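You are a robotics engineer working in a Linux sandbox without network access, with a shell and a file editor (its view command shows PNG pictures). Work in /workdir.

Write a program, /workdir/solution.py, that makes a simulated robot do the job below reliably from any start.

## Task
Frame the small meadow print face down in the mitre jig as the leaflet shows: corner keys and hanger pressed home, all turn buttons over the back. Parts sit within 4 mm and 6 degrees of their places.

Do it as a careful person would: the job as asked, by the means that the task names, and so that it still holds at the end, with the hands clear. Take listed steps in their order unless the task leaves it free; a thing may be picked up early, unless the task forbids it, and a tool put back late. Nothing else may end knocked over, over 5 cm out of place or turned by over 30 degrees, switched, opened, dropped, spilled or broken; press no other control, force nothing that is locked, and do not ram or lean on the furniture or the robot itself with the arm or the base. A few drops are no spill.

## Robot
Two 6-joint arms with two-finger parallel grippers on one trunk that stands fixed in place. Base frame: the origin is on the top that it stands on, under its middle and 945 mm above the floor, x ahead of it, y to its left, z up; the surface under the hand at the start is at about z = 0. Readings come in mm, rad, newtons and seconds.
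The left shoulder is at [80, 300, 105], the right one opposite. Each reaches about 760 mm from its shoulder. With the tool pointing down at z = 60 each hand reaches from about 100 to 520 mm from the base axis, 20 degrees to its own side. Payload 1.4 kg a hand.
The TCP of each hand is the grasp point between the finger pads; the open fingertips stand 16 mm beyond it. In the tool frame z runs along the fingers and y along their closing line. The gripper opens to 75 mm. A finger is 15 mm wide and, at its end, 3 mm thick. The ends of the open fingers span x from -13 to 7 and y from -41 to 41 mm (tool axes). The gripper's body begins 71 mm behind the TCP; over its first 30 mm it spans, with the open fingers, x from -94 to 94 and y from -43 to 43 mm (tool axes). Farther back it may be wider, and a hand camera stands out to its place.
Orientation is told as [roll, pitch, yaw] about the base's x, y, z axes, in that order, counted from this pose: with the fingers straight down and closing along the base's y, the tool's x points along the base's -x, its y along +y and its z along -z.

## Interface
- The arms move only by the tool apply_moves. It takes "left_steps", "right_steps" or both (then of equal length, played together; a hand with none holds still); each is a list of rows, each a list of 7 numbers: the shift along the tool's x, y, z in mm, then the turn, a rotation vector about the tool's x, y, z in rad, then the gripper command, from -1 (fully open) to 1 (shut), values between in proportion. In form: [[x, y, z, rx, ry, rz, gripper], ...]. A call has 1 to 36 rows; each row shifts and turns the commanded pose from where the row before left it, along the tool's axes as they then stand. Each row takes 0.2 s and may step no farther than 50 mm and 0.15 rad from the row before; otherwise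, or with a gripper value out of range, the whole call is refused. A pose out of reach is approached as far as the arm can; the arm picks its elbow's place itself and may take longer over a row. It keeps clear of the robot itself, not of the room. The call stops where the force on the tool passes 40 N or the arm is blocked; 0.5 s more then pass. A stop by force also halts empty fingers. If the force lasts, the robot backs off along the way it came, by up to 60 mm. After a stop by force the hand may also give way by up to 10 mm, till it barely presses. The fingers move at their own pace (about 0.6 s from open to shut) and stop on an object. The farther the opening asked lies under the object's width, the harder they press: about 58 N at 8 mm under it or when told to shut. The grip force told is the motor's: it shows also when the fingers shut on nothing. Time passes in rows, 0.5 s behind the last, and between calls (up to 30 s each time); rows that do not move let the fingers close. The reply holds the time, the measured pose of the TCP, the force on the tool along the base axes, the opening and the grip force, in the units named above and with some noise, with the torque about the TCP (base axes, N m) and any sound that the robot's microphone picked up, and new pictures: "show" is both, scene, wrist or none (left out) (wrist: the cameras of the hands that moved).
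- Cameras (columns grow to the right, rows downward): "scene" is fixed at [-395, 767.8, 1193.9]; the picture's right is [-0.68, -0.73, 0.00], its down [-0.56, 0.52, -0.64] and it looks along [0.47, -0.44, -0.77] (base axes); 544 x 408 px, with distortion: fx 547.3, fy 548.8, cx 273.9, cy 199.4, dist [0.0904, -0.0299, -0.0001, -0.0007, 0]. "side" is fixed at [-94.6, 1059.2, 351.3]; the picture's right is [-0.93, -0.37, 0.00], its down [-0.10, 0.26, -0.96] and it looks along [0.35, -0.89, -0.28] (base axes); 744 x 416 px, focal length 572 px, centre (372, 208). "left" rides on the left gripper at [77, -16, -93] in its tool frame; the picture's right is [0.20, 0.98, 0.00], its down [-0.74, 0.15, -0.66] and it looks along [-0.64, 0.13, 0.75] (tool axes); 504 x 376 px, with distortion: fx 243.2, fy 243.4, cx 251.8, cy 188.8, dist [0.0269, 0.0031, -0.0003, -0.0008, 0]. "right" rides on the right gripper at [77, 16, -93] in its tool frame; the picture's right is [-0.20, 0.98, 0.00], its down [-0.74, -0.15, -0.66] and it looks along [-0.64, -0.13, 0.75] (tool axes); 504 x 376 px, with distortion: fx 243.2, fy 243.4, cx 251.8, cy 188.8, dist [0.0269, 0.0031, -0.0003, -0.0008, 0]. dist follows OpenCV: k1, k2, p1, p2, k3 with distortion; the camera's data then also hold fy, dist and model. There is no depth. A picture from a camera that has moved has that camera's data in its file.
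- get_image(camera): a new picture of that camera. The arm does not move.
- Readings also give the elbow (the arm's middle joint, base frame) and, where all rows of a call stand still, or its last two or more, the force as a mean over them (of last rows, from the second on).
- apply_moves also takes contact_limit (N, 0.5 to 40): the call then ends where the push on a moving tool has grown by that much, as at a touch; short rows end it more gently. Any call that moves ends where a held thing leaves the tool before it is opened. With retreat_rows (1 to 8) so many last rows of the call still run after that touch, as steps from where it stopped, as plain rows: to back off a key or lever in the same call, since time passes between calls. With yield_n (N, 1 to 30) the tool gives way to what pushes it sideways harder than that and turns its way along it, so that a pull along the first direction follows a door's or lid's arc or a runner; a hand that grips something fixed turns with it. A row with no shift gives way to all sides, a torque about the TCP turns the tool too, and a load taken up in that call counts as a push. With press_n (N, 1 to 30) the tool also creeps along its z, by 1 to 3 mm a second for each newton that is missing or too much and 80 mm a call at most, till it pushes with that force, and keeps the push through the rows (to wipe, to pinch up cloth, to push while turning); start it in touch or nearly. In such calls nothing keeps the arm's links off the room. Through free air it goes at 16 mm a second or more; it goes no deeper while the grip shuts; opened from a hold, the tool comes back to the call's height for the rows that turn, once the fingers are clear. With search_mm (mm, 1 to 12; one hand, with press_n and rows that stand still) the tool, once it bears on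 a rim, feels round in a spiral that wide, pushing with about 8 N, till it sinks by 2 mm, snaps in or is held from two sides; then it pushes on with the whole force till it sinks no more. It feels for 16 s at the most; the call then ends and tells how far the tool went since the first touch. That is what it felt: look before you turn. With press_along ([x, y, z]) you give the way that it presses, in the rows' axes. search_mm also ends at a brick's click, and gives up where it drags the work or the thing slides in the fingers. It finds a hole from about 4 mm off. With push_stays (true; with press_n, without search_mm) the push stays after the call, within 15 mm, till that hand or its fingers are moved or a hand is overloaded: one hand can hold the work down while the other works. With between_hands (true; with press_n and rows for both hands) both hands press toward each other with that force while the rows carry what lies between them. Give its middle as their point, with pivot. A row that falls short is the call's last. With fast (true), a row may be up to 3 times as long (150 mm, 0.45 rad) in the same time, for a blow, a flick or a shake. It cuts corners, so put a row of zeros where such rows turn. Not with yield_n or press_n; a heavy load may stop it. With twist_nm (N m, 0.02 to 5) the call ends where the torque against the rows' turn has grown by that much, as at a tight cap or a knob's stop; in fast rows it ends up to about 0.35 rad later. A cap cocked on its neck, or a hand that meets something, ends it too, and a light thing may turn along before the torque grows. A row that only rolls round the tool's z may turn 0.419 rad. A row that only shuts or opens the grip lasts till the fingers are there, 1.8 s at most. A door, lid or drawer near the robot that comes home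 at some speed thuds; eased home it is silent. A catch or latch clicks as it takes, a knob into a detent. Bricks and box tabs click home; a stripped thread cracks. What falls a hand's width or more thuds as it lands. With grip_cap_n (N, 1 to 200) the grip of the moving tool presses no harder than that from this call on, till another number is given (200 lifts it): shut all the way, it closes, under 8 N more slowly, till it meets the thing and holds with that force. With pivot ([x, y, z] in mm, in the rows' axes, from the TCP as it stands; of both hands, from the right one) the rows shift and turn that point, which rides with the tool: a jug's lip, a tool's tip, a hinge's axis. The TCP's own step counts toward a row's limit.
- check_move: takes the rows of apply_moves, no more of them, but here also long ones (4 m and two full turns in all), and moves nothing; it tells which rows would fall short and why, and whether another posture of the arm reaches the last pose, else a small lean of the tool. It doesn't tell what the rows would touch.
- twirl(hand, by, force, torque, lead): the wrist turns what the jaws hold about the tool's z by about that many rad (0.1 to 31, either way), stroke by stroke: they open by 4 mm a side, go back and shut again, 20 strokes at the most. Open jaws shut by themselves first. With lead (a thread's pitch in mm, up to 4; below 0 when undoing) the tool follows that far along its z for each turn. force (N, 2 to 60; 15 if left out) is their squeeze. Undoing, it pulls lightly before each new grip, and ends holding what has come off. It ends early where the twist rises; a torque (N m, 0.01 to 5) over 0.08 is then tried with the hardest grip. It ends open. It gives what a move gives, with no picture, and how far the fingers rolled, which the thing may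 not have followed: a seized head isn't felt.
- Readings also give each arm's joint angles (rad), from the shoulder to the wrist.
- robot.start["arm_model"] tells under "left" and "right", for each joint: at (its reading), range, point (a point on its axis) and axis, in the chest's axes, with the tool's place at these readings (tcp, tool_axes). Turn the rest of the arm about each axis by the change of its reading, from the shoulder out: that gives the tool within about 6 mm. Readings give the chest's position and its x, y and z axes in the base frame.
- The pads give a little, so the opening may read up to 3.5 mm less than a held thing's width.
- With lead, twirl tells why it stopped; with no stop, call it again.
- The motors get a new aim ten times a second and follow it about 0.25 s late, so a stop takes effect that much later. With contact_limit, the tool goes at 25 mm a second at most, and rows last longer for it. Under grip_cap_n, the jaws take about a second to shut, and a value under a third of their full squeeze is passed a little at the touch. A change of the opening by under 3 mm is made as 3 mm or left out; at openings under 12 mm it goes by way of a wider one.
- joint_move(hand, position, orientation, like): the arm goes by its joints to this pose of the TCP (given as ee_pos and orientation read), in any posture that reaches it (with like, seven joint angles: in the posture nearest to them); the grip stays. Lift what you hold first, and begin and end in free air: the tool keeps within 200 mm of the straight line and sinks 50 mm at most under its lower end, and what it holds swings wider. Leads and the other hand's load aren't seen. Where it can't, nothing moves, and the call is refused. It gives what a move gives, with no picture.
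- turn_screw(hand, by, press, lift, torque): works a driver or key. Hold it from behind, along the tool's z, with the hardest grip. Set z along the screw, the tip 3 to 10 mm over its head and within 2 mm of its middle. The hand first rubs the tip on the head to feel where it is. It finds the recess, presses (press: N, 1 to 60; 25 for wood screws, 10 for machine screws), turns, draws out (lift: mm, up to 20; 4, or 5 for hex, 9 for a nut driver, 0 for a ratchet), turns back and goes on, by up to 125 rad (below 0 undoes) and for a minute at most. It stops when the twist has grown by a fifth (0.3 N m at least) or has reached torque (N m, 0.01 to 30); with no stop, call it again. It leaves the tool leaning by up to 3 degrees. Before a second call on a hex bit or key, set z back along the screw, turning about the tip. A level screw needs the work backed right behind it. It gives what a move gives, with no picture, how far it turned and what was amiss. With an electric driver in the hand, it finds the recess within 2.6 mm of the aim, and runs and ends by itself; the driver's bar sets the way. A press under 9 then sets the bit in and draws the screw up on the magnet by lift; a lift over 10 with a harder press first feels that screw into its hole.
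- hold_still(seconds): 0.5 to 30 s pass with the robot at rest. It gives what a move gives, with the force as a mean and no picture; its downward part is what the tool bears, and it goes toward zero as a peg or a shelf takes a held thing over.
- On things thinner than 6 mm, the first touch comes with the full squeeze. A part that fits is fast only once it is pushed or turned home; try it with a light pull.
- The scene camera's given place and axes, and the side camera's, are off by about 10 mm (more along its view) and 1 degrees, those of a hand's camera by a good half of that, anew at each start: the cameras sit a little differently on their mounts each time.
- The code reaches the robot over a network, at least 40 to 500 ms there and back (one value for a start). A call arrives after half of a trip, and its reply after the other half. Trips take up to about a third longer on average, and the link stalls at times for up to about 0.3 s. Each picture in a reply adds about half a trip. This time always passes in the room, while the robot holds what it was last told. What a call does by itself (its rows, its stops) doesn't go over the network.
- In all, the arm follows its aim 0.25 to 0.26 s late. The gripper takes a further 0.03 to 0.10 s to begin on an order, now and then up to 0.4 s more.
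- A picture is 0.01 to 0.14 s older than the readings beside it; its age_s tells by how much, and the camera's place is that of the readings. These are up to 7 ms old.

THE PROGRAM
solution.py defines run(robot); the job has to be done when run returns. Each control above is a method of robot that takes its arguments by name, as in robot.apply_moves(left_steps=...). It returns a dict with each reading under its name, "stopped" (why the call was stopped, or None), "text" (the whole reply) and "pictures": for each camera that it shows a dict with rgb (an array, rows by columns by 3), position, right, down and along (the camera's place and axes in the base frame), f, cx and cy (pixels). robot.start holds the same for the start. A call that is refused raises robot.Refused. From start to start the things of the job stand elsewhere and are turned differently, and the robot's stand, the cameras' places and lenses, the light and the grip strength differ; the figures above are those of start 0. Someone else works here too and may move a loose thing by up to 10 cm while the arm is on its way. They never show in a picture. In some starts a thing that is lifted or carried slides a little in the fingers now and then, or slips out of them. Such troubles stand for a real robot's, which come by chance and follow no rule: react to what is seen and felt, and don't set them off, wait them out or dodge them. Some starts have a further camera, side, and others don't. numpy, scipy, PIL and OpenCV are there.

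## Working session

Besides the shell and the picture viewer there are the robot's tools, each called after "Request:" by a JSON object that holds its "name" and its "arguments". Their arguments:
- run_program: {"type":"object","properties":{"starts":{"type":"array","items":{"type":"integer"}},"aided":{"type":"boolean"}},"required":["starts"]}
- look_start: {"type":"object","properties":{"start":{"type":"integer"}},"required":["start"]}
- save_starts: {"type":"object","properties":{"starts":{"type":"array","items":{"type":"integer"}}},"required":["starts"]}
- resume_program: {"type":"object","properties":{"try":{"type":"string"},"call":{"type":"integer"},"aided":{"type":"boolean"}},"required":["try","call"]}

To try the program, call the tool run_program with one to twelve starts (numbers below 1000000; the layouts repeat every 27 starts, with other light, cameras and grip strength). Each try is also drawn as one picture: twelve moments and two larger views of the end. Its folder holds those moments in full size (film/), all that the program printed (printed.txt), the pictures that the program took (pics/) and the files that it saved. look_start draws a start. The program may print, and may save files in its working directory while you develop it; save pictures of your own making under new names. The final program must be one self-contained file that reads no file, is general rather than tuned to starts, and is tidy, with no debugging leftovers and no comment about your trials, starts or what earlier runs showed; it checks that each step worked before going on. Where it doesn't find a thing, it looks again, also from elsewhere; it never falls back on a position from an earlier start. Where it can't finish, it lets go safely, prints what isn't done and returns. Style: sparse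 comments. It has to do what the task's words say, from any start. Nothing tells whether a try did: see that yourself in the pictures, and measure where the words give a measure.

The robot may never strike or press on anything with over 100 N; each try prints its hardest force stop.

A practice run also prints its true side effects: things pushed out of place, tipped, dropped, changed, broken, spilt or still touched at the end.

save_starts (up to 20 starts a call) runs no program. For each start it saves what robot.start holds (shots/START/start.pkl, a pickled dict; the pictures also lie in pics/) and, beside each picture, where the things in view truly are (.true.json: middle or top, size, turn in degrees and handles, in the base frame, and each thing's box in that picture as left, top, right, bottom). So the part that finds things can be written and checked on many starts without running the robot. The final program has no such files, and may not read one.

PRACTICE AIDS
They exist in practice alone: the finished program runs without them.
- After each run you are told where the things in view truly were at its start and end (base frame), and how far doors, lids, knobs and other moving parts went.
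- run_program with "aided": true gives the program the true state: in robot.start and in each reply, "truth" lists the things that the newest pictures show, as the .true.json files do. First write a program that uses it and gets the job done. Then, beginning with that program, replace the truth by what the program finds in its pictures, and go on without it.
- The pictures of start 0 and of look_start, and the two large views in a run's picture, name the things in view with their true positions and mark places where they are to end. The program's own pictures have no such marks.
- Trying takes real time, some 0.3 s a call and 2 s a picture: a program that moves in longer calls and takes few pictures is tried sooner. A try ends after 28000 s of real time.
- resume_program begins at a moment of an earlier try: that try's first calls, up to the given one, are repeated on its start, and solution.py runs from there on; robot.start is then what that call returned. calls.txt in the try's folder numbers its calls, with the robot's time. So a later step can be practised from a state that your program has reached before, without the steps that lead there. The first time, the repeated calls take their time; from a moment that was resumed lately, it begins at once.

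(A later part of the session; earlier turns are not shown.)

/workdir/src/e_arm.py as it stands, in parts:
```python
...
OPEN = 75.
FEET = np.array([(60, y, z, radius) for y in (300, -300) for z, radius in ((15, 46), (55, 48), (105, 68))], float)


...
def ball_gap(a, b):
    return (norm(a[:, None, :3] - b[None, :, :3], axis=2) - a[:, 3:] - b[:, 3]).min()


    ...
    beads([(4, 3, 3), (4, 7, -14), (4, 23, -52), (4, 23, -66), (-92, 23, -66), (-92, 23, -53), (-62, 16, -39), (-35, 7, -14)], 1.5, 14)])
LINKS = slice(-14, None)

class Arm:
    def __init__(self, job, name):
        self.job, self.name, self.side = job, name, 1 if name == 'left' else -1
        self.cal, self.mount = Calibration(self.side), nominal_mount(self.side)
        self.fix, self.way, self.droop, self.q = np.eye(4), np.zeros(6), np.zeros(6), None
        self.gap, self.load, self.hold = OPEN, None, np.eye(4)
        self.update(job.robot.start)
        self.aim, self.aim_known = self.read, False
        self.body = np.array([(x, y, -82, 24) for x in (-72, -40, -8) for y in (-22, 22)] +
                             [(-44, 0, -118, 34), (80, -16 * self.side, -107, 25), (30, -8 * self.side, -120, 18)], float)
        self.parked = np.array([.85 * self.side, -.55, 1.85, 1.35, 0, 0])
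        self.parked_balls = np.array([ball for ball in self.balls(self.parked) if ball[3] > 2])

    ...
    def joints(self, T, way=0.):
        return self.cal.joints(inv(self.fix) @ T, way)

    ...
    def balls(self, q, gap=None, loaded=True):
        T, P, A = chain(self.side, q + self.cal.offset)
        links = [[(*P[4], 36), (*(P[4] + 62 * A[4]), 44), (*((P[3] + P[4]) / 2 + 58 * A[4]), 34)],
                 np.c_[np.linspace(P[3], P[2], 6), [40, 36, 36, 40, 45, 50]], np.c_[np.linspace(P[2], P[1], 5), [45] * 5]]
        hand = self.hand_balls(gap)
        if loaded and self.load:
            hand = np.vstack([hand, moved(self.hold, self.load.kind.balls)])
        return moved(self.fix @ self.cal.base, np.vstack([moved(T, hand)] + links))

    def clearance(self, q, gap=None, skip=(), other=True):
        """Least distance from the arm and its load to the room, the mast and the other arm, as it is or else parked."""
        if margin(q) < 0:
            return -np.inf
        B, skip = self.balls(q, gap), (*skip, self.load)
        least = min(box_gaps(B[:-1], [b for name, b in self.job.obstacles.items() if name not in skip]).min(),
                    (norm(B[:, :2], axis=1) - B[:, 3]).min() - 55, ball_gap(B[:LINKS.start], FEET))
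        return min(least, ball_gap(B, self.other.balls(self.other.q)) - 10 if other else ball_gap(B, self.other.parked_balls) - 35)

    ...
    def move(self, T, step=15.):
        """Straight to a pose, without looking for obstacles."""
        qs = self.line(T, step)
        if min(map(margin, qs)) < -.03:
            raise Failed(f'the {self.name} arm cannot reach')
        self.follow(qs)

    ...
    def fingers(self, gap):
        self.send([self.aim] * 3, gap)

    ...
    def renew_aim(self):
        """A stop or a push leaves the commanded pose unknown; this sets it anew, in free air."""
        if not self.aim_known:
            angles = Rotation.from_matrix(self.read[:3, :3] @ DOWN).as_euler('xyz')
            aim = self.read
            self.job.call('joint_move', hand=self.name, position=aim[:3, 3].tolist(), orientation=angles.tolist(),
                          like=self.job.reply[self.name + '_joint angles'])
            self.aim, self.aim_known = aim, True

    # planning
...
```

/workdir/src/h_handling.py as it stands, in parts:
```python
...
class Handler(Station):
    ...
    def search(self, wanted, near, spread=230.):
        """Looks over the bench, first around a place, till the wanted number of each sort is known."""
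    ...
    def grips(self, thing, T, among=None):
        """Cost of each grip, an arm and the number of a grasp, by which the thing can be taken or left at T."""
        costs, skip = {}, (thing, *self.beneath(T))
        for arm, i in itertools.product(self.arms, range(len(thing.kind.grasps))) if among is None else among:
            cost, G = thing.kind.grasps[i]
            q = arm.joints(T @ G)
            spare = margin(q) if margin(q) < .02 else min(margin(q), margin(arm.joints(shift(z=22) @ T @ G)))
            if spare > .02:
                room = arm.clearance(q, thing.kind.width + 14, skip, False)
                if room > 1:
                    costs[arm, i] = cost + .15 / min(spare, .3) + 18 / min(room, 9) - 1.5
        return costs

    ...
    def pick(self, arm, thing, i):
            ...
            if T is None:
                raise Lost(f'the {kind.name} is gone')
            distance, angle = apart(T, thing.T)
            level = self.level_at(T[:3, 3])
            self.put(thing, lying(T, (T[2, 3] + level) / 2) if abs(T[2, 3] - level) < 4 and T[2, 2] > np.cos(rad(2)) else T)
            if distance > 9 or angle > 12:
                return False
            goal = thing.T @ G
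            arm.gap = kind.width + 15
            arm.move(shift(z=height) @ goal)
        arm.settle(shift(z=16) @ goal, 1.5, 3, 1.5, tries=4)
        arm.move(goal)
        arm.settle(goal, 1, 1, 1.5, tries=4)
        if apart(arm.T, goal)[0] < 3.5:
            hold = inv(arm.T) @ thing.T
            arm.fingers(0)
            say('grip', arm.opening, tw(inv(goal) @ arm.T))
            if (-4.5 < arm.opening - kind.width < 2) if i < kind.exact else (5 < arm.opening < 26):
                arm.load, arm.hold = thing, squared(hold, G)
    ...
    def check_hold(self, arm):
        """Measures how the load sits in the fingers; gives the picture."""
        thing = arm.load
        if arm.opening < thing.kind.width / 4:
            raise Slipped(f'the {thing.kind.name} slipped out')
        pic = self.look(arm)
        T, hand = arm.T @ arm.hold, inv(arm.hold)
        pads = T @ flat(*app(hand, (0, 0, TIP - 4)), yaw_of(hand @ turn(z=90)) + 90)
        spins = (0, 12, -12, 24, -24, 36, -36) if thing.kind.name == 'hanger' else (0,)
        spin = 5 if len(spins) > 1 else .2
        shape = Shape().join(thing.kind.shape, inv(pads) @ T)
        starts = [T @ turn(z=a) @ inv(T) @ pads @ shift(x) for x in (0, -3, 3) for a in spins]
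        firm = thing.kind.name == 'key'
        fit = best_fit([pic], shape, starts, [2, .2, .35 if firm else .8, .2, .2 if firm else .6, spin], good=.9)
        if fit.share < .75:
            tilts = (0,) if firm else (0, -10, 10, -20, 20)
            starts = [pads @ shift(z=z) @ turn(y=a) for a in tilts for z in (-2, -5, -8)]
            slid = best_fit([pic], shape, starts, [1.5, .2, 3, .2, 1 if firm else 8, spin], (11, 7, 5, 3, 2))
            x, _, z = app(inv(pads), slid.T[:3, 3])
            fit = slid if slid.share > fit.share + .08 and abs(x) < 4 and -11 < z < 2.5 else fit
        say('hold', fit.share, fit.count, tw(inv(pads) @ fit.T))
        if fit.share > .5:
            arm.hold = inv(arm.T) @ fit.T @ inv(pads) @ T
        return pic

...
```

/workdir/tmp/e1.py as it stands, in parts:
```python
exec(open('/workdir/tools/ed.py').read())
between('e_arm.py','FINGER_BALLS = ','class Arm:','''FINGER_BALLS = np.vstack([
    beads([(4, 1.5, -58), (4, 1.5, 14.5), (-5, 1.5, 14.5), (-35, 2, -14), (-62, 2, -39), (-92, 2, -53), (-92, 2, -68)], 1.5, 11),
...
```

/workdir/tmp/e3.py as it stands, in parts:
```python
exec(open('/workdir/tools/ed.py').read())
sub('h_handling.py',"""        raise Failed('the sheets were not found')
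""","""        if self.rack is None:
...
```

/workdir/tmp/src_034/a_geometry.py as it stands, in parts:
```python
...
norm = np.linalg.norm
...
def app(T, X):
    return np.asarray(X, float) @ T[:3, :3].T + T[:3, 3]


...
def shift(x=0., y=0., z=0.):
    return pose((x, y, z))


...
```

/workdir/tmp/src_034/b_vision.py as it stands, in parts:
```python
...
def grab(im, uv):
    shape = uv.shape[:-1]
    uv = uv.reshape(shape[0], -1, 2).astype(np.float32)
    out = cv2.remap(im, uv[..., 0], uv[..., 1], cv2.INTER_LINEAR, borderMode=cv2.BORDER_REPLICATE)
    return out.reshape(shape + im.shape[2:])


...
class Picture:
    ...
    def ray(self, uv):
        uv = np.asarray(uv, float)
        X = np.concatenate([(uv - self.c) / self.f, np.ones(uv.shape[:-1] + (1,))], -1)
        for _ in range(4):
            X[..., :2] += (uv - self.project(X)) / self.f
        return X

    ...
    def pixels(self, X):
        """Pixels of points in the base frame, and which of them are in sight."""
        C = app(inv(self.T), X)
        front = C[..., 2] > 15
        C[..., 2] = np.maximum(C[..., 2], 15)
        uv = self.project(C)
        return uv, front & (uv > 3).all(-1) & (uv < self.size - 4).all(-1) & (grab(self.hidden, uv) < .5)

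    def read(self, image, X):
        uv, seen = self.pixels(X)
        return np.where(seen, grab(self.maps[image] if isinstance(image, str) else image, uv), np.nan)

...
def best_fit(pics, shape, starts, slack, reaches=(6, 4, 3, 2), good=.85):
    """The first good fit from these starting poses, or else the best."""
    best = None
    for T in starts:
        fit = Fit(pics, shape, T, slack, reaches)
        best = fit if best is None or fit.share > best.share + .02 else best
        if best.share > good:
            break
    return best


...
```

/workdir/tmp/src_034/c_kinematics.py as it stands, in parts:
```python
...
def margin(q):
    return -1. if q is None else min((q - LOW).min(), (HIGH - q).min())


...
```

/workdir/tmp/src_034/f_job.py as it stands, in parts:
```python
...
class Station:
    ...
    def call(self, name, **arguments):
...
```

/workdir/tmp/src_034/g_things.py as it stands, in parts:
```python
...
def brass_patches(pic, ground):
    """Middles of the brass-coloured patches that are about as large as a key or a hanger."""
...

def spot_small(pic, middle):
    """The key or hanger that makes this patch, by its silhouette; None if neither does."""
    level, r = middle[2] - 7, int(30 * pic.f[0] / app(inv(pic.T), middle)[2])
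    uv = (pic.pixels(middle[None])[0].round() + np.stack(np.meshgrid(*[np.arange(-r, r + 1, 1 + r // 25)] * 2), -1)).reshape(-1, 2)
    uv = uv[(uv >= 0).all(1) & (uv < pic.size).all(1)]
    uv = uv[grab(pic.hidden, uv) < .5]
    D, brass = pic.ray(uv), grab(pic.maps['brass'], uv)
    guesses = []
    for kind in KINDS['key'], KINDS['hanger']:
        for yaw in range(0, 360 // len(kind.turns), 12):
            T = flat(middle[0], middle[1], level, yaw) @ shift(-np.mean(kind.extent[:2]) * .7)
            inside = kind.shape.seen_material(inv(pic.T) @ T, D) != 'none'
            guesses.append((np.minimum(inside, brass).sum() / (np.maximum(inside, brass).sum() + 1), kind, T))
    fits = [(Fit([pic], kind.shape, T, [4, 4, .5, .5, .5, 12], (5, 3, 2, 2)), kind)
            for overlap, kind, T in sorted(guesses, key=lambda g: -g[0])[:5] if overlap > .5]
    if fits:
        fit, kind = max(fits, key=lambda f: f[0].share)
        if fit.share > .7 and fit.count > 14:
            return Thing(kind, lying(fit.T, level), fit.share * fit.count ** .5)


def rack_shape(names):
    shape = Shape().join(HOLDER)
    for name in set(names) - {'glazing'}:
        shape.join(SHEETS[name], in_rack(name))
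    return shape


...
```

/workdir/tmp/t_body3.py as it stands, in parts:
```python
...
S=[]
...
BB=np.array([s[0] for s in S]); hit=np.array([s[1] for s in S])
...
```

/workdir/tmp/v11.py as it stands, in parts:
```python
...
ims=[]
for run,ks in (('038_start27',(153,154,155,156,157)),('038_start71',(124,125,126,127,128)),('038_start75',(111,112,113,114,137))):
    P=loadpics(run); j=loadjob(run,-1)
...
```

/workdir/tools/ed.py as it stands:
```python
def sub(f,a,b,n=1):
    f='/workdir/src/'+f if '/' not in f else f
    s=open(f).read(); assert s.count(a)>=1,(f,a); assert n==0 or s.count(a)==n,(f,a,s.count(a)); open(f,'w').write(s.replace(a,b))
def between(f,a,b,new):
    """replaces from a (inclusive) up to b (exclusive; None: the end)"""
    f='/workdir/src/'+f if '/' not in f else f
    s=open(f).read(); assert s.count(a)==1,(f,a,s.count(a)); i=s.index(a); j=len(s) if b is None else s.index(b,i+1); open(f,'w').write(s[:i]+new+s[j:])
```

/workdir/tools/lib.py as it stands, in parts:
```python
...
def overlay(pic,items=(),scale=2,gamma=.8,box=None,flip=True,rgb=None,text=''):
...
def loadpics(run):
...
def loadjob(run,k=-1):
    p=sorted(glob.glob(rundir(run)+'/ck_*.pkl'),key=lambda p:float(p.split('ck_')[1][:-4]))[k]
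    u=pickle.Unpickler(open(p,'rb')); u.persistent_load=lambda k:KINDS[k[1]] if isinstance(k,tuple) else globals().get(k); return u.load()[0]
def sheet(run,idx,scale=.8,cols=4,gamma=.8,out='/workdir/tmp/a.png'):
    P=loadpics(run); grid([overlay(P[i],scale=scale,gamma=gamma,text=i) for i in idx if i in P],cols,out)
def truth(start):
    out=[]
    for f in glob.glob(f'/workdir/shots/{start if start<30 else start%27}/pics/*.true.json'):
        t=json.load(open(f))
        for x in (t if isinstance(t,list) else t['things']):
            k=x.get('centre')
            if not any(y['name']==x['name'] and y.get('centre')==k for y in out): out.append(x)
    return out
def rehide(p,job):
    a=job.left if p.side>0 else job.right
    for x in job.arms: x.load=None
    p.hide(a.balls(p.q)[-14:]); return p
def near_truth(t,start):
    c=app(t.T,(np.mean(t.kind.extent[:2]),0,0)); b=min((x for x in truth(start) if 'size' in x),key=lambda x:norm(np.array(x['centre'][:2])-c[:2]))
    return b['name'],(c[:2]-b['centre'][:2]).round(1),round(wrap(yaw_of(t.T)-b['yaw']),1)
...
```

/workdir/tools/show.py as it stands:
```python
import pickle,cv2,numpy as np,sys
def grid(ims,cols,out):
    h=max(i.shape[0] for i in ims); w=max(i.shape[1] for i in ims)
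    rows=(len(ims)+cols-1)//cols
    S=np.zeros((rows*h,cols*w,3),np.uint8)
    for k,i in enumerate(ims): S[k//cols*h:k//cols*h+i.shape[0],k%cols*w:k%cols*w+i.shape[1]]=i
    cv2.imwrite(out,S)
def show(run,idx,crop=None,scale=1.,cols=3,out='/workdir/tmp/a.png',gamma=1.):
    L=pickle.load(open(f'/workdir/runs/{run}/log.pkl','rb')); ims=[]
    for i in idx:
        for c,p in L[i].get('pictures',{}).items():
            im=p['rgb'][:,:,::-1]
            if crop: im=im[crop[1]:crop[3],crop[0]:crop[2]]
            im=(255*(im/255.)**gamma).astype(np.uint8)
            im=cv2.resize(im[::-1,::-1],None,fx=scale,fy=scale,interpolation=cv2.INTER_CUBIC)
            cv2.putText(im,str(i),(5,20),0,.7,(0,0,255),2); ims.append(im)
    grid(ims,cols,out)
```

```bash
cd /workdir && cat > tmp/t_body4.py <<'E'
exec(open('/workdir/tmp/t_body3.py').read().split("dirs=")[0])
def gaps(P,which=False):
    a,b,z,r,s,zs,hs,bb=P
    C=BB[:,:,:3].copy(); C[...,0]=np.maximum(abs(C[...,0])-abs(a),0); C[...,1]=np.maximum(abs(C[...,1])-b,0); C[...,2]=np.maximum(C[...,2]-z,0)
    g1=norm(C,axis=2)-BB[:,:,3]-r
    C=BB[:,:,:3]-[0,0,zs]; C[...,2]=np.maximum(abs(C[...,2])-abs(hs),0); g2=norm(C,axis=2)-BB[:,:,3]-s
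    g=np.minimum(g1,g2); g[:,119]+=bb
    return (g.min(1),g.argmin(1),g1.min(1)<g2.min(1)) if which else g.min(1)
def res(P): g=gaps(P); return np.where(hit,g,np.minimum(g,0))
best=None
for x0 in [5,65,15,55,65,105,5,1],[36,100,20,20,65,105,5,1],[20,80,30,35,60,100,15,3]:
    r=least_squares(res,x0,loss='soft_l1',f_scale=3,diff_step=1e-2,max_nfev=40); print(r.x,r.cost)
    best=r if best is None or r.cost<best.cost else best
g,k,low=gaps(best.x,True)
for l in True,False:
    x=g[(hit==1)&(low==l)]; print(l,len(x),np.percentile(x,[0,5,25,50,75,95,100]))
    for a in sorted(set(k)):
        y=g[(hit==1)&(low==l)&(k==a)]
        if len(y)>4: print('  ',a,len(y),np.percentile(y,[0,25,50,75,100]))
print(np.percentile(g[hit==0],[0,5,25]))
for i in np.argsort(-g*hit)[:14]: print(g[i].round(1),k[i],BB[i,k[i]],S[i][2],S[i][3],'tip',app(S[i][4],(0,0,16))-[60,-300,0])
E
python tmp/t_body4.py
```

```text
[ 11.63  82.49  35.05  35.09  67.91 100.02  -0.     6.49] 2833.9368086912546
[11.44 82.53 36.05 34.83 68.07 99.38  0.    6.5 ] 2832.4593137064785
[11.13 81.38 33.94 36.43 68.09 99.22  0.    6.48] 2835.841201190755
True 91 [-8.16 -6.91 -2.52 -0.23  1.8   5.9  46.41]
   7 11 [-6.92 -5.09 -1.11  1.42 11.82]
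   9 8 [-8.07 -3.11 -1.29  0.12  1.97]
   63 22 [-6.71 -3.01 -0.39  0.79 12.2 ]
   65 7 [-7.91 -2.28  1.33  1.94  4.56]
   119 5 [-7.68 -5.75  1.48  2.1   3.57]
False 343 [-15.39  -7.21  -1.76   0.42   2.52   8.32  27.82]
   7 10 [-0.07  2.55  8.92 15.39 27.82]
   32 10 [-3.18 -2.49 -1.36 -0.38  0.53]
   33 8 [-3.68 -1.98  0.16  1.17  2.97]
   34 22 [-5.13 -1.12 -0.52  0.76  3.66]
   36 7 [-0.32  1.16  1.96  3.03  5.35]
   63 6 [2.16 2.42 2.79 3.62 8.37]
   85 9 [-3.39 -1.67  1.77  2.79  3.83]
   88 9 [-1.65  0.42  1.2   2.21  3.34]
   89 17 [-4.43 -1.34  0.1   0.72  3.77]
   90 35 [-6.56 -1.86 -0.06  1.02  2.8 ]
   92 6 [-1.54 -0.37  0.58  2.75  4.59]
   93 11 [-5.07 -0.31 -0.15  0.71  2.04]
   114 5 [-4.38 -3.67 -1.29  1.01  1.16]
   116 26 [-15.39  -6.56  -2.89   0.27   3.32]
   117 18 [-5.4  -4.74 -0.98 -0.02  3.18]
   119 100 [-13.89  -3.21   0.73   4.86  15.28]
[-13.14  -7.73  -0.13]
46.4 28 [ -5.04 164.69  45.83   1.5 ] [ 1.74 -0.12  2.26  1.05 -0.04 -0.69] 35 tip [  6.07 182.19  32.58]
27.8 7 [78.97 53.07 78.6   1.5 ] [ 0.54 -0.32  2.27  1.37 -0.07 -0.03] 35 tip [92.51 39.11 77.59]
18.2 29 [ 57.88 -65.81 103.16   1.5 ] [-0.6  -0.43  2.3   1.38 -0.21 -0.21] 35 tip [ 49.29 -90.36  85.6 ]
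17.8 7 [57.41 92.81 62.64  1.5 ] [ 0.82 -0.31  2.3   1.28 -0.1   0.02] 75 tip [88.53 69.01 64.75]
16.5 29 [ 68.3  -52.32  99.12   1.5 ] [-0.44 -0.41  2.31  1.37 -0.18 -0.23] 35 tip [ 63.87 -77.29  80.66]
16.0 7 [ 66.39 -53.34  90.63   1.5 ] [-0.48 -0.29  2.23  1.46 -0.21  0.04] 35 tip [ 61.01 -72.    92.13]
15.3 119 [ -5.94  45.62 190.25  25.  ] [ 1.68 -0.4   2.3   1.22  0.   -0.12] 8 tip [ -9.54 128.88  68.43]
14.8 119 [ 62.33   8.15 178.86  25.  ] [ 0.42 -0.19  2.33  1.21 -0.05 -0.25] 75 tip [112.47  27.73  41.43]
13.4 7 [59.45 59.45 49.15  1.5 ] [ 0.79 -0.18  2.34  1.31 -0.15  0.18] 35 tip [74.   46.55 50.31]
12.7 119 [ 51.49 -39.77 174.4   25.  ] [-0.28 -0.27  2.34  1.15 -0.16 -0.25] 35 tip [116.65 -74.8   46.67]
12.2 63 [ 52.06 -88.79  61.85   1.5 ] [-0.54 -0.26  2.34  1.33 -0.09 -0.32] 35 tip [ 59.31 -70.9   59.29]
12.1 119 [ 80.21 -14.95 154.87  25.  ] [-0.28 -0.06  2.32  1.1  -0.01 -0.06] 75 tip [126.88 -41.62  17.41]
11.8 7 [42.94 99.51 68.27  1.5 ] [ 1.02 -0.31  2.29  1.29 -0.01 -0.05] 35 tip [61.41 93.68 66.28]
11.4 119 [ 44.69 -71.64 149.02  25.  ] [-0.66 -0.02  2.36  1.08 -0.09 -0.32] 35 tip [ 78.68 -99.85   8.19]
```

```bash
cd /workdir && cat > tmp/t_body5.py <<'E'
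exec(open('/workdir/tmp/t_body3.py').read().split("dirs=")[0])
UA=np.array([arm.balls(s[2],s[3])[-5:]-[60,-300,0,0] for s in S])
def gaps(P,which=False):
    b,z,r,s,zs,bb,ru=P
    C=BB[:,:,:3].copy(); C[...,1]=np.maximum(abs(C[...,1])-b,0); C[...,2]-=z
    g1=norm(C,axis=2)-BB[:,:,3]-r
    C=BB[:,:,:3]-[0,0,zs]; g2=norm(C,axis=2)-BB[:,:,3]-s
    g3=(norm(BB[:,:,None,:3]-UA[:,None,:-1,:3],axis=3)).min(2)-BB[:,:,3]-ru
    G=np.array([g1,g2,g3]); G[:,:,119]+=bb; g=G.min(0)
    return (g.min(1),g.argmin(1),G.min(2).argmin(0)) if which else g.min(1)
def res(P): g=gaps(P); return np.where(hit,g,np.minimum(g,0))
r=least_squares(res,[72,28,45,68,100,3,45],loss='soft_l1',f_scale=3,diff_step=1e-2,max_nfev=40); print(r.x,r.cost)
for P in r.x,[72,25,48,68,100,0,45],[70,25,48,67,100,0,40]:
  g,k,low=gaps(P,True); print(P)
  for l in 0,1,2:
    x=g[(hit==1)&(low==l)]; print(l,len(x),np.percentile(x,[0,5,25,50,75,95,100]) if len(x) else '')
  print(np.percentile(g[hit==0],[0,5,25]))
g,k,low=gaps(r.x,True)
for i in np.argsort(-g*hit)[:10]: print(g[i].round(1),k[i],low[i],BB[i,k[i]],S[i][2],S[i][3],'tip',app(S[i][4],(0,0,16))-[60,-300,0])
print('low tips')
for i in range(len(S)):
    t=app(S[i][4],(0,0,16))-[60,-300,0]
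    if hit[i] and t[2]<22 and low[i]==0: print(g[i].round(1),k[i],BB[i,k[i]],S[i][2][[0,5]],S[i][3],t)
print([ (t['name'],t['centre'],t['yaw']) for t in truth(11) if 'key' in t['name']])
E
python tmp/t_body5.py; ls -d runs/*start11 runs/*start38 2>/dev/null
```

```text
[73.61 28.45 48.73 68.23 98.16  7.21 41.73] 2390.62513314676
[73.61 28.45 48.73 68.23 98.16  7.21 41.73]
0 91 [-14.13  -7.06  -2.29   0.04   2.58   4.59  41.71]
1 318 [-15.32  -7.55  -1.83   0.43   2.05   5.29   9.07]
2 25 [-5.4  -3.72 -1.79  0.22  3.83 10.62 11.08]
[-13.45  -7.51  -0.58]
[72, 25, 48, 68, 100, 0, 45]
0 79 [-9.79 -6.56 -0.64  2.61  4.93  7.28 44.33]
1 319 [-20.46 -13.17  -4.56  -0.96   1.07   3.78   6.47]
2 36 [-15.87 -13.91 -11.03  -7.79  -4.11   0.13   0.6 ]
[-19.4  -14.8   -8.04]
[70, 25, 48, 67, 100, 0, 40]
0 79 [-9.47 -5.91  0.27  3.76  6.02  8.3  46.32]
1 326 [-19.46 -12.03  -3.49   0.05   2.09   4.76   7.47]
2 29 [-10.87  -9.09  -7.    -3.92  -1.54   2.64   5.6 ]
[-18.4  -13.08  -6.15]
41.7 7 0 [ -3.45 165.3   34.36   1.5 ] [ 1.74 -0.12  2.26  1.05 -0.04 -0.69] 35 tip [  6.07 182.19  32.58]
11.1 119 2 [ 44.69 -71.64 149.02  25.  ] [-0.66 -0.02  2.36  1.08 -0.09 -0.32] 35 tip [ 78.68 -99.85   8.19]
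10.9 119 2 [ 79.41  -3.45 153.95  25.  ] [-0.04 -0.14  2.33  1.06 -0.01 -0.12] 35 tip [146.62 -13.94  22.96]
9.5 119 2 [ 66.54  14.54 165.99  25.  ] [-0.05 -0.32  2.34  1.08 -0.    0.02] 35 tip [150.52  -7.21  46.58]
9.1 119 1 [ 48.88 -57.26 156.25  25.  ] [-0.7  -0.2   2.34  1.05 -0.27 -0.1 ] 35 tip [  81.26 -136.24   35.83]
8.9 7 0 [ 40.15 116.13  37.52   1.5 ] [ 1.1  -0.27  2.36  1.1  -0.02 -0.36] 75 tip [ 79.34 115.69  35.82]
8.0 119 1 [ 66.53  44.37 147.62  25.  ] [ 0.97 -0.21  2.37  1.05  0.14 -0.44] 35 tip [ 77.36 123.95  23.79]
7.8 119 1 [ 75.21 -36.55 140.82  25.  ] [-0.67  0.04  2.35  1.08 -0.15  0.09] 35 tip [ 77.02 -91.2    3.73]
7.8 119 2 [ 80.21 -14.95 154.87  25.  ] [-0.28 -0.06  2.32  1.1  -0.01 -0.06] 75 tip [126.88 -41.62  17.41]
7.7 119 1 [ 36.89  70.96 147.05  25.  ] [ 1.08 -0.24  2.35  0.98  0.01 -0.13] 35 tip [ 82.38 146.24  28.52]
low tips
3.0 111 [ 28.03 115.33  45.98   1.5 ] [1.55 1.9 ] 35 [ 12.65 145.91   6.56]
2.8 55 [ 36.58 108.84  43.88   1.5 ] [ 1.25 -0.76] 35 [75.09 84.8  18.09]
-6.0 7 [40.81 84.04 14.92  1.5 ] [0.76 0.69] 35 [46.38 65.51 17.15]
3.2 33 [ 41.78 -79.99  61.09   1.5 ] [-1.03 -1.95] 35 [ 85.35 -81.86  11.97]
-5.0 7 [ 31.38 105.25  20.81   1.5 ] [ 1.44 -0.35] 35 [ 49.04 113.03  18.19]
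-1.4 50 [ 11.12 104.55  64.49   1.5 ] [ 1.31 -1.64] 35 [ 92.77 124.78  10.16]
-3.1 84 [46.33 81.2  24.54  1.5 ] [0.41 0.96] 35 [56.71 97.28  9.08]
2.6 119 [ 29.98 -83.51  89.91  25.  ] [-0.95 -0.4 ] 35 [ 123.5  -156.16    1.81]
2.9 119 [ 55.16 -85.4   68.99  25.  ] [-0.88 -0.37] 35 [ 171.36 -148.03    2.97]
-0.7 63 [48.24 64.92 17.05  1.5 ] [0.25 0.63] 35 [58.94 81.05 14.89]
-0.0 55 [ 16.01 116.37  49.31   1.5 ] [ 1.54 -1.31] 75 [ 64.81 142.11  16.74]
5.5 90 [45.14 66.37 61.1   1.5 ] [1.46 1.49] 75 [ 93.96 128.47  15.71]
3.0 105 [ 18.18 -78.21  78.24   1.5 ] [-0.96  1.62] 75 [120.91 -82.34  17.61]
-0.4 109 [  30.7  -109.87   43.36    1.5 ] [-1.31  0.99] 75 [ 113.23 -102.36   17.49]
-2.5 110 [  39.22 -100.42   32.99    1.5 ] [-1.17  0.91] 75 [106.1  -79.39   5.68]
3.6 34 [36.51 92.43 63.24  1.5 ] [ 0.7  -1.06] 75 [ 84.47 147.83   9.1 ]
0.2 32 [ 43.63 -81.95  52.31   1.5 ] [-0.26 -1.16] 75 [  82.61 -122.28   18.05]
-0.0 90 [  31.89 -100.34   56.58    1.5 ] [-1.1   0.54] 75 [ 104.61 -120.66    5.59]
3.3 89 [ 29.89 108.73  55.69   1.5 ] [1.37 1.56] 75 [ 65.5  158.18   6.61]
-3.3 7 [ 36.41 102.7   22.71   1.5 ] [ 1.36 -0.48] 75 [ 72.91 116.84  20.07]
2.2 85 [51.43 64.38 38.86  1.5 ] [0.78 1.59] 75 [84.25 82.88  9.45]
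-0.3 86 [ 40.84 101.84  33.97   1.5 ] [1.24 0.85] 75 [ 30.71 145.77   4.58]
-0.0 89 [ 39.7  -87.1   56.11   1.5 ] [-0.47  1.36] 75 [  80.43 -143.47   20.26]
0.3 29 [ 37.47 107.31  32.03   1.5 ] [ 0.96 -1.62] 75 [ 47.82 148.91  10.89]
-1.1 29 [45.92 90.71 32.69  1.5 ] [ 1.22 -0.79] 75 [ 81.14 104.97   3.7 ]
-2.5 110 [  27.05 -110.23   42.76    1.5 ] [-1.19  1.4 ] 75 [  87.5  -129.09    2.12]
6.4 54 [ 11.08 129.14  27.57   1.5 ] [ 1.54 -1.11] 75 [ 78.68 149.85   1.81]
2.4 88 [48.19 84.38 46.57  1.5 ] [0.29 1.35] 75 [ 88.79 113.94   4.17]
3.0 88 [-16.22 117.68  53.51   1.5 ] [1.22 1.19] 8 [-18.38 133.96  10.69]
1.3 88 [ -2.53 119.85  51.1    1.5 ] [1.36 1.61] 8 [ 11.42 133.1    9.48]
-5.6 7 [ 41.56 -86.52  18.43   1.5 ] [-0.4  -1.05] 8 [ 47.47 -88.48  15.29]
1.6 11 [ 23.31 119.9   27.91   1.5 ] [ 1.05 -1.59] 8 [ 33.08 120.91  15.03]
[('dovetail key', [80.0, -181.0, 8.0], -146.0), ('dovetail key', [164.0, -377.0, 8.0], -93.0), ('dovetail key', [464.0, -377.0, 8.0], 61.0), ('dovetail key', [361.0, -381.0, 8.0], 39.0)]
runs/028_start11
runs/029_start11
```

```bash
cd /workdir && grep -h -E "plan key" runs/02[89]_start11/log.txt | cut -c1-120; cat tmp/t_plan.py; cp -r src tmp/src_038; python - <<'E'
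exec(open('/workdir/tools/ed.py').read())
sub('e_arm.py',"FEET = np.array([(60, y, z, radius) for y in (300, -300) for z, radius in ((15, 46), (55, 48), (105, 68))], float)\n",
"FEET = np.array([(60, y + dy, 28, 48) for y in (300, -300) for dy in range(-72, 73, 24)] + [(60, y, 98, 68) for y in (300, -300)], float)\n")
sub('e_arm.py',"(80, -16 * self.side, -107, 25)","(80, -16 * self.side, -107, 29)")
sub('e_arm.py',"(norm(B[:, :2], axis=1) - B[:, 3]).min() - 55, ball_gap(B[:LINKS.start], FEET))","(norm(B[:, :2], axis=1) - B[:, 3]).min() - 55, ball_gap(B[:LINKS.start], np.vstack([FEET, B[UPPER_ARM]])))")
sub('e_arm.py',"LINKS = slice(-14, None)","LINKS, UPPER_ARM = slice(-14, None), slice(-5, -1)")
sub('e_arm.py',"np.c_[np.linspace(P[2], P[1], 5), [45] * 5]]","np.c_[np.linspace(P[2], P[1], 5), [45, 44, 43, 43, 45]]]")
E
```

```text
[216 p44] plan key [ 361.03 -381.25    0.  ] 15.12 right 4 [269.99  69.63  17.1 ] -120.03 False
[237 p47] plan key [270.89  69.7   17.1 ] 3.77 left 0 [374.67 214.67  28.  ] -45.03 True
[269 p51] plan key [ 164.43 -376.88    0.  ] 7.91 right 9 [374.55  14.47  28.  ] -135.03 True
[306 p55] plan key [ 464.7  -377.25    0.  ] 17.87 right 9 [269.99  69.63  17.1 ] 59.97 False
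[331 p58] plan key [269.92  70.17  17.1 ] 5.15 left 5 [225.47 214.75  28.  ] 44.97 True
[454 p69] plan key [227.63 213.16  28.51] 9.22 left 6 [225.47 214.75  28.  ] 44.97 True
[558 p86] plan key [227.27 211.32  34.  ] 7.05 left 9 [225.47 214.75  28.  ] 44.97 True
[732 p102] plan key [270.15 160.59  17.1 ] 11.15 left 5 [225.47 214.75  28.  ] 44.97 True
[920 p118] plan key [269.16 159.52  17.1 ] 12.79 left 6 [225.47 214.75  28.  ] 44.97 True
[936 p121] plan key [273.17 154.78  17.1 ] 13.01 left 9 [225.47 214.75  28.  ] 44.97 True
[982 p136] plan key [272.17 157.51  17.1 ] 17.15 left 5 [225.47 214.75  28.  ] 44.97 True
[1224 p152] plan key [270.16 159.26  17.1 ] 18.16 left 10 [300.04 169.61  17.1 ] -0.03 False
[1289 p171] plan key [274.13 156.83  17.1 ] 18.16 left 85 [300.04 169.61  17.1 ] -30.03 False
[236 p46] plan key [ 361.29 -381.55    0.  ] 15.18 right 9 [269.88  69.53  17.1 ] 60.08 False
[255 p49] plan key [271.23  70.74  17.1 ] 3.83 left 5 [374.29 214.77  28.  ] 135.08 True
[302 p53] plan key [ 164.84 -377.62    0.  ] 8.6 right 9 [374.55  14.57  28.  ] -134.92 True
[346 p57] plan key [ 464.86 -377.66    0.  ] 17.87 right 9 [269.88  69.53  17.1 ] 60.08 False
[368 p60] plan key [269.5   69.03  17.1 ] 4.93 left 5 [225.09 214.57  28.  ] 45.08 True
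[399 p64] plan key [  80.03 -182.82    0.  ] 17.01 right 10 [269.88  69.53  17.1 ] -29.92 False
exec(open('/workdir/tools/lib.py').read()); exec(open('/workdir/tools/fake.py').read())
def setup(s):
    j=Framer(Fake(s)); tr=truth(s)
    sheets=[x for x in tr if x['name']=='foam filler sheet']
    Jy=-85 if sheets and sheets[0]['centre'][1]<-320 else 115
    j.set_jig(flat(300,Jy,12)); j.set_leaflet(j.jig@shift(135,45 if s==13 else 0,-12),212); j.obstacles['low']=box(np.eye(4),0,640,-700,750,0,30)
    j.racked={n:Thing(KINDS[n],None) for n in THICKNESS}
    f=sheets[0]; j.set_rack(flat(f['centre'][0],f['centre'][1],0,wrap(f['yaw'],180)))
    for x in tr:
        n=x['name']
        if 'walnut moulding' in n and x['centre'][1]<560+Jy+85:
            k=KINDS[n.split()[0]]; j.put(Thing(k,None),flat(*x['centre'][:2],0,x['yaw']))
        elif n=='dovetail key': j.put(Thing(KINDS['key'],None),flat(*x['centre'][:2],0,x['yaw']-45))
        elif n=='press-on hanger': j.put(Thing(KINDS['hanger'],None),flat(*x['centre'][:2],0,x['yaw']+90)@shift(-9.4))
    return j
def sim(j,goals):
    n=0; txt=''
    while goals:
        t=time.time(); found=j.next_carry(goals,Counter())
        if not found: return txt+' NOWAY %s'%[(t.kind.name,t.T[:2,3].round(),round(yaw_of(t.T))) for t in j.named(*[g[0] for g in goals]) if not t.placed]
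        k,thing,((arm,i),T,last)=found; j.put(thing,T); n+=1; txt+=arm.name[0].upper() if last else arm.name[0]
        if time.time()-t>6: txt+='(%d s)'%(time.time()-t)
        if last: thing.placed=True; del goals[k]
        if n>16: return txt+' LOOP'
    return txt
if __name__=='__main__':
  for s in map(int,sys.argv[1:]):
    j=setup(s); c=Counter(t.kind.name for t in j.things)
    out=[s,j.jig[1,3],[c[k] for k in('short','long','key','hanger')]]
    if c['short']==2==c['long']: out.append(sim(j,[(name,j.jig@slot) for name,slot in SIDES.values()]))
    else:
        for t in j.named(*LENGTHS): j.forget(t)
        for name,slot in SIDES.values(): t=Thing(KINDS[name],None); j.put(t,j.jig@slot); t.placed=True
    out.append(sim(j,[('key',j.jig@c_@shift(z=16)) for c_ in CORNERS[:c['key']]]))
    lv=LIP
    for name,th in THICKNESS.items():
        t=j.racked[name]; g=[i for (by,i) in j.grips(t,t.T) if by is j.right and margin(by.joints(shift(z=50)@t.T@t.kind.grasps[i][1]))>.02]
        out.append(len(g)); del j.racked[name]; j.put(t,j.jig@shift(z=lv)); t.placed=True; lv+=th; j.floor=lv
    for side,(name,slot) in SIDES.items():
        for x in PIVOTS[name]: j.obstacles[f'{side} button {x}']=box(j.jig@slot@shift(x,2,DEPTH),-5,5,-5,22,0,14)
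    if c['hanger']: out.append(sim(j,[('hanger',j.jig@shift(POST_AT,0,DEPTH))]))
    print(*out,flush=True)
```

```bash
cd /workdir && rm -f tmp/a.png && cat > tmp/v.py <<'E'
exec(open('/workdir/tools/lib.py').read())
P=loadpics('038_start75'); job=loadjob('038_start75')
ims=[]
for k in 111,112,113,114:
    p=P[k]; c=np.array([302.9,-136,38.]) if k>111 else np.array([146,-260,4.])
    ims.append(overlay(p,scale=4,box=(c,55),text=k))
    ims.append(overlay(p,scale=4,box=(c,55),rgb=np.repeat((p.maps['brass']*255)[...,None],3,2)+p.hidden[...,None]*[0,0,90]))
    if k>112:
        for m in brass_patches(p,job.ground): print(k,m,spot_small(p,m))
grid(ims,4,'/workdir/tmp/a.png')
E
python tmp/v.py
```

```text
113 [ 304.35 -134.17   41.  ] None
114 [ 301.3  -133.89   41.  ] None
```

View /workdir/tmp/a.png

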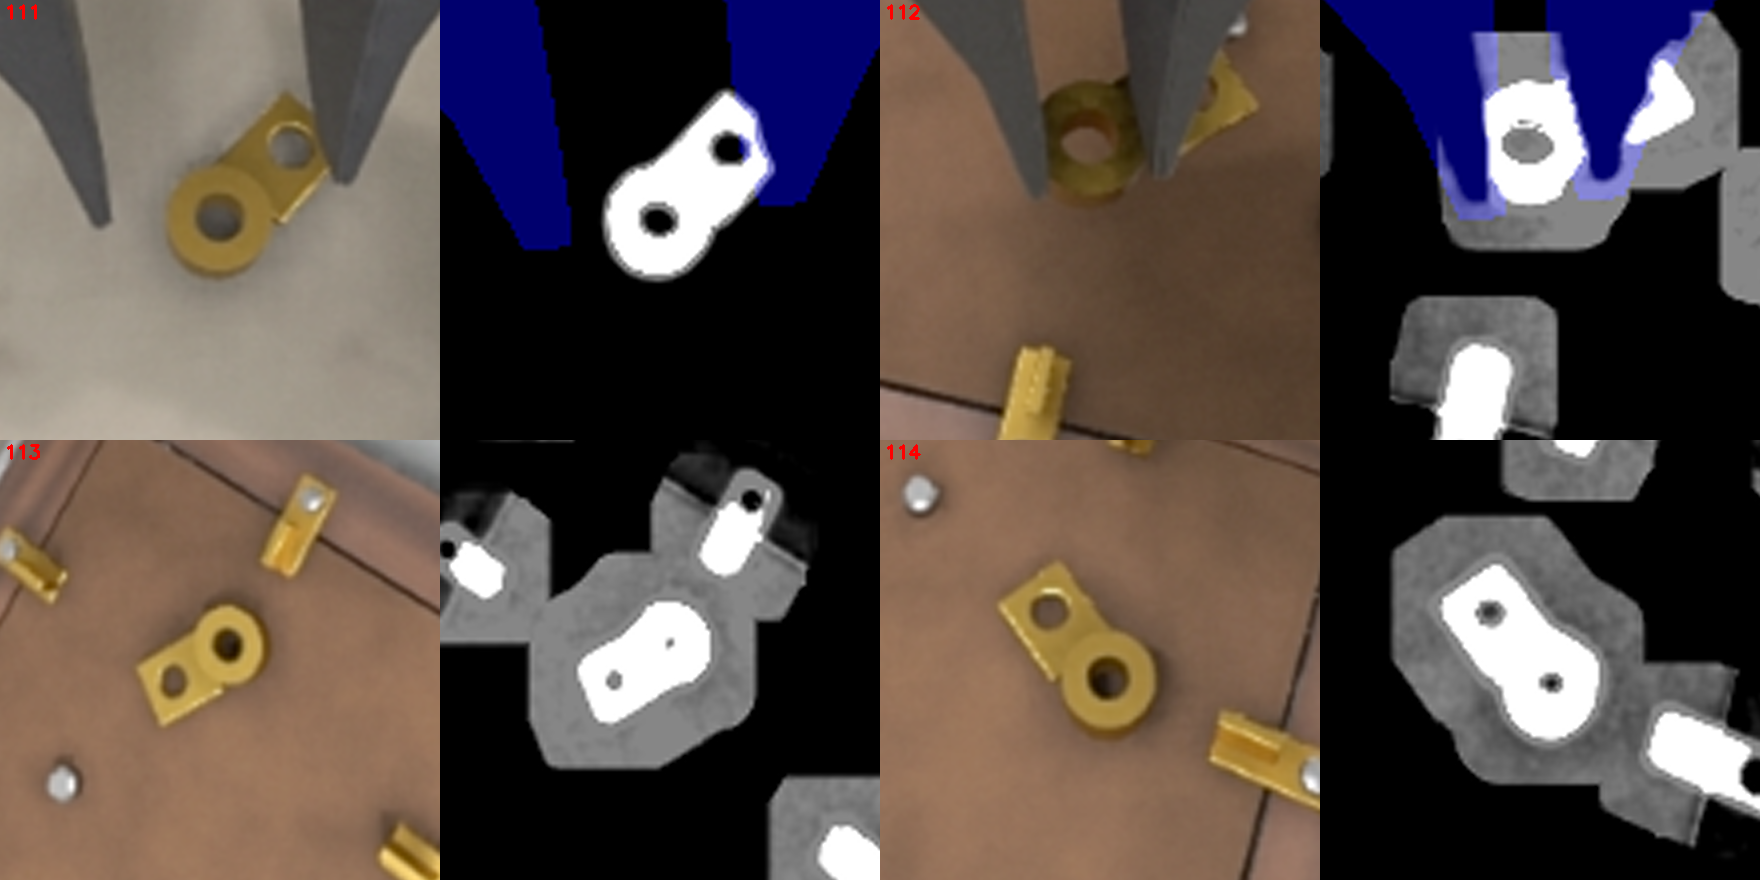

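```bash
cd /workdir && python - <<'E'
exec(open('/workdir/tools/ed.py').read())
sub('g_things.py',"""    D, brass = pic.ray(uv), grab(pic.maps['brass'], uv)
""","""    labels = grab(cv2.connectedComponents((pic.maps['brass'] > .5).astype(np.uint8))[1].astype(np.float32), uv)
    close = norm(uv - pic.pixels(middle[None])[0], axis=1) < .35 * r
    D, brass = pic.ray(uv), np.isin(labels, labels[close]) & (labels > 0)
""")
sub('g_things.py',"guesses.append((np.minimum(inside, brass).sum() / (np.maximum(inside, brass).sum() + 1), kind, T))","guesses.append(((inside & brass).sum() / ((inside | brass).sum() + 1), kind, T))")
E
cat > tmp/t_small2.py <<'E'
exec(open('/workdir/tools/lib.py').read())
import re
new=spot_small
src=open('/workdir/tmp/src_038/g_things.py').read(); exec(src[src.index('def spot_small'):src.index('def rack_shape')]); old=spot_small
tot=Counter()
for run in sys.argv[1:]:
    P=loadpics(run); job=loadjob(run,1); s=int(run.split('start')[1])
    L=open(f'/workdir/runs/{run}/log.txt').read()
    a=int(re.search(r'p(\d+)\] CHECKPOINT lay_mouldings',L).group(1)); b=int(re.search(r'p(\d+)\] plan key',L).group(1))
    for k in range(a+1,min(b,a+7)+1):
        p=rehide(P[k],job)
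        for m in brass_patches(p,job.ground):
            if not(-20<m[0]<600 and abs(m[1]-job.jig[1,3])<620): continue
            r=[f(p,m) for f in (old,new)]
            d=[None if t is None else (t.kind.name,)+near_truth(t,s) for t in r]
            key=tuple(x is not None and x[0] in x[1] and norm(x[2])<8 if x else None for x in d); tot[key]+=1
            if key[0]!=key[1] or key[0] is False: print(run,k,m,d)
print(tot)
E
(python tmp/t_small2.py 038_start27 038_start41 038_start42 038_start65 029_start6 029_start12 029_start11 > tmp/o1.txt 2>&1 &  python tmp/t_small2.py 038_start71 038_start72 038_start74 038_start75 028_start19 028_start12 > tmp/o2.txt 2>&1; wait); cat tmp/o1.txt tmp/o2.txt | cut -c1-220
```

```text
029_start6 49 [ 309.03 -275.29    7.  ] [None, ('key', 'dovetail key', array([-0.5,  0.1]), np.float64(-44.3))]
Counter({(np.True_, np.True_): 44, (None, None): 22, (np.False_, np.False_): 2, (None, np.True_): 1})
038_start75 48 [ 151.65 -278.26    7.  ] [('key', 'press-on hanger', array([ 5.6, -8.4]), np.float64(-91.2)), ('key', 'press-on hanger', array([ 5.6, -8.4]), np.float64(-91.2))]
038_start75 49 [ 375.9 -244.3    7. ] [('key', 'small meadow print', array([-115.3,  101.2]), np.float64(16.1)), ('key', 'small meadow print', array([-115.3,  101.2]), np.float64(16.1))]
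Counter({(np.True_, np.True_): 34, (None, None): 14, (False, False): 2})
```

```bash
cd /workdir && python - <<'E'
exec(open('/workdir/tools/ed.py').read())
sub('b_vision.py',"best = fit if best is None or fit.share > best.share + .02 else best","best = fit if best is None or fit.share > best.share + .02 and fit.count > .8 * best.count else best")
sub('h_handling.py',"spins = (0, 12, -12, 24, -24, 36, -36) if","spins = (0, 12, -12) if")
sub('h_handling.py',"""            arm.gap = kind.width + 15
            arm.move(shift(z=height) @ goal)
""","""            if arm.gap == OPEN:
                arm.fingers(kind.width + 15)
            arm.move(shift(z=height) @ goal)
""")
sub('e_arm.py',"""            self.job.call('joint_move', hand=self.name, position=aim[:3, 3].tolist(), orientation=angles.tolist(),
                          like=self.job.reply[self.name + '_joint angles'])
            self.aim, self.aim_known = aim, True
""","""            with suppress(self.job.robot.Refused):
                self.job.call('joint_move', hand=self.name, position=aim[:3, 3].tolist(), orientation=angles.tolist(),
                              like=self.job.reply[self.name + '_joint angles'])
                self.aim, self.aim_known = aim, True
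""")
sub('h_handling.py',"""            spare = margin(q) if margin(q) < .02 else min(margin(q), margin(arm.joints(shift(z=22) @ T @ G)))
            if spare > .02:
                room = arm.clearance(q, thing.kind.width + 14, skip, False)
""","""            raised = q if margin(q) < .02 else arm.joints(shift(z=22) @ T @ G)
            spare = min(margin(q), margin(raised))
            if spare > .02:
                room = arm.clearance(q, thing.kind.width + 14, skip, False)
                if 1 < room < 12:
                    room = min(room, arm.clearance(raised, thing.kind.width + 14, skip, False))
""")
E
ls runs/024_start2/film; grep -E "plan hanger|TROUBLE" runs/024_start2/log.txt | cut -c1-150; tail -n 8 runs/024_start2/calls.txt
(python tmp/t_plan.py 0 1 2 3 4 5 6 7 8 9 10 11 12 > tmp/o1.txt 2>&1 & python tmp/t_plan.py 13 14 15 16 17 18 19 20 21 23 24 25 26 > tmp/o2.txt 2>&1; wait); cat tmp/o1.txt tmp/o2.txt | cut -c1-220
```

```text
00_0s.png
01_40s.png
02_98s.png
03_149s.png
04_238s.png
05_335s.png
06_520s.png
07_716s.png
08_885s.png
09_1035s.png
10_1276s.png
11_1479s.png
[839 p106] plan hanger [ 127.01 -525.71    0.  ] 2.57 right 0 [322.61 -84.52  34.  ] -0.13 True
[948 p115] plan hanger [323.62 -82.71  33.55] 2.57 right 0 [322.61 -84.52  34.  ] -0.13 True
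957 1466.4 s apply_moves
958 1467.8 s apply_moves
959 1469.7 s apply_moves
960 1471.5 s apply_moves
961 1472.9 s apply_moves
962 1474.5 s apply_moves
963 1475.3 s joint_move
964 1478.7 s apply_moves
0 115.0 [2, 2, 4, 1] l(14 s)LLLL LRlLrL 10 11 16 18 19 R
1 -85.0 [2, 2, 4, 1] l(13 s)RRLlR RRRR 10 4 18 14 9 R
2 -85.0 [2, 2, 4, 1] R(6 s)lRLlR RLRrR 10 6 17 16 10 R
3 115.0 [2, 2, 4, 1] L(7 s)LLL LRrLrL 12 12 20 20 20 rL
4 -85.0 [2, 2, 4, 1] l(14 s)RLLL RRrRrR 12 10 20 19 18 R
5 -85.0 [2, 2, 4, 1] R(6 s)lRLL RRRrR 11 10 20 19 18 R
6 -85.0 [2, 2, 3, 1] l(13 s)RRLlR RRR 13 13 21 21 20 R
7 115.0 [2, 2, 4, 1] LLLlL LRrLlR 6 8 13 14 16 R
8 -85.0 [2, 2, 3, 1] l(13 s)RRLlR RLrR 12 12 21 20 19 rR
9 -85.0 [2, 2, 4, 1] l(13 s)RRLlR RRRR 10 10 19 18 18 R
10 115.0 [2, 2, 3, 0] LLlLlL LRrL 10 11 18 18 19
11 115.0 [2, 2, 4, 1] LLLlL rLRrL NOWAY [('key', array([  80., -181.]), 169)] 14 14 21 22 22 R
12 115.0 [2, 2, 4, 1] LLLlL LRrLrR 10 10 14 18 18 R
13 -85.0 [2, 2, 4, 1] l(13 s)RRLlR RRrRrR 12 11 20 20 18 rR
14 115.0 [2, 2, 4, 1] LLLlL LRrLrR 11 12 18 20 20 R
15 -85.0 [2, 2, 4, 1] l(13 s)RRLlR RRRrR 10 6 18 14 10 R
16 115.0 [2, 2, 4, 1] LLLlL LRLR 10 11 18 18 19 R
17 -85.0 [2, 2, 4, 1] l(12 s)RRlRlR RRRrR 13 12 21 20 20 R
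18 115.0 [2, 2, 4, 1] LLLlL LRrLlR 13 14 20 22 22 R
19 -85.0 [2, 2, 4, 1] l(10 s)RRLL RRRrR 12 10 21 20 17 R
20 -85.0 [2, 2, 4, 1] l(12 s)RLLlR RRRR 10 6 15 16 14 R
21 -85.0 [2, 2, 3, 1] l(12 s)RRlRlR RRR 10 8 18 16 14 rR
23 115.0 [2, 2, 4, 1] LLLlL LRrLR 8 10 13 18 18 R
24 -85.0 [2, 2, 4, 1] l(13 s)RRLlR RRRrR 13 12 21 20 20 R
25 -85.0 [2, 2, 4, 1] R(6 s)RLlR RRr(6 s)RrR 10 10 18 18 18 R
26 115.0 [2, 2, 4, 1] LLLlL rLRrLR 9 12 14 18 20 L
```

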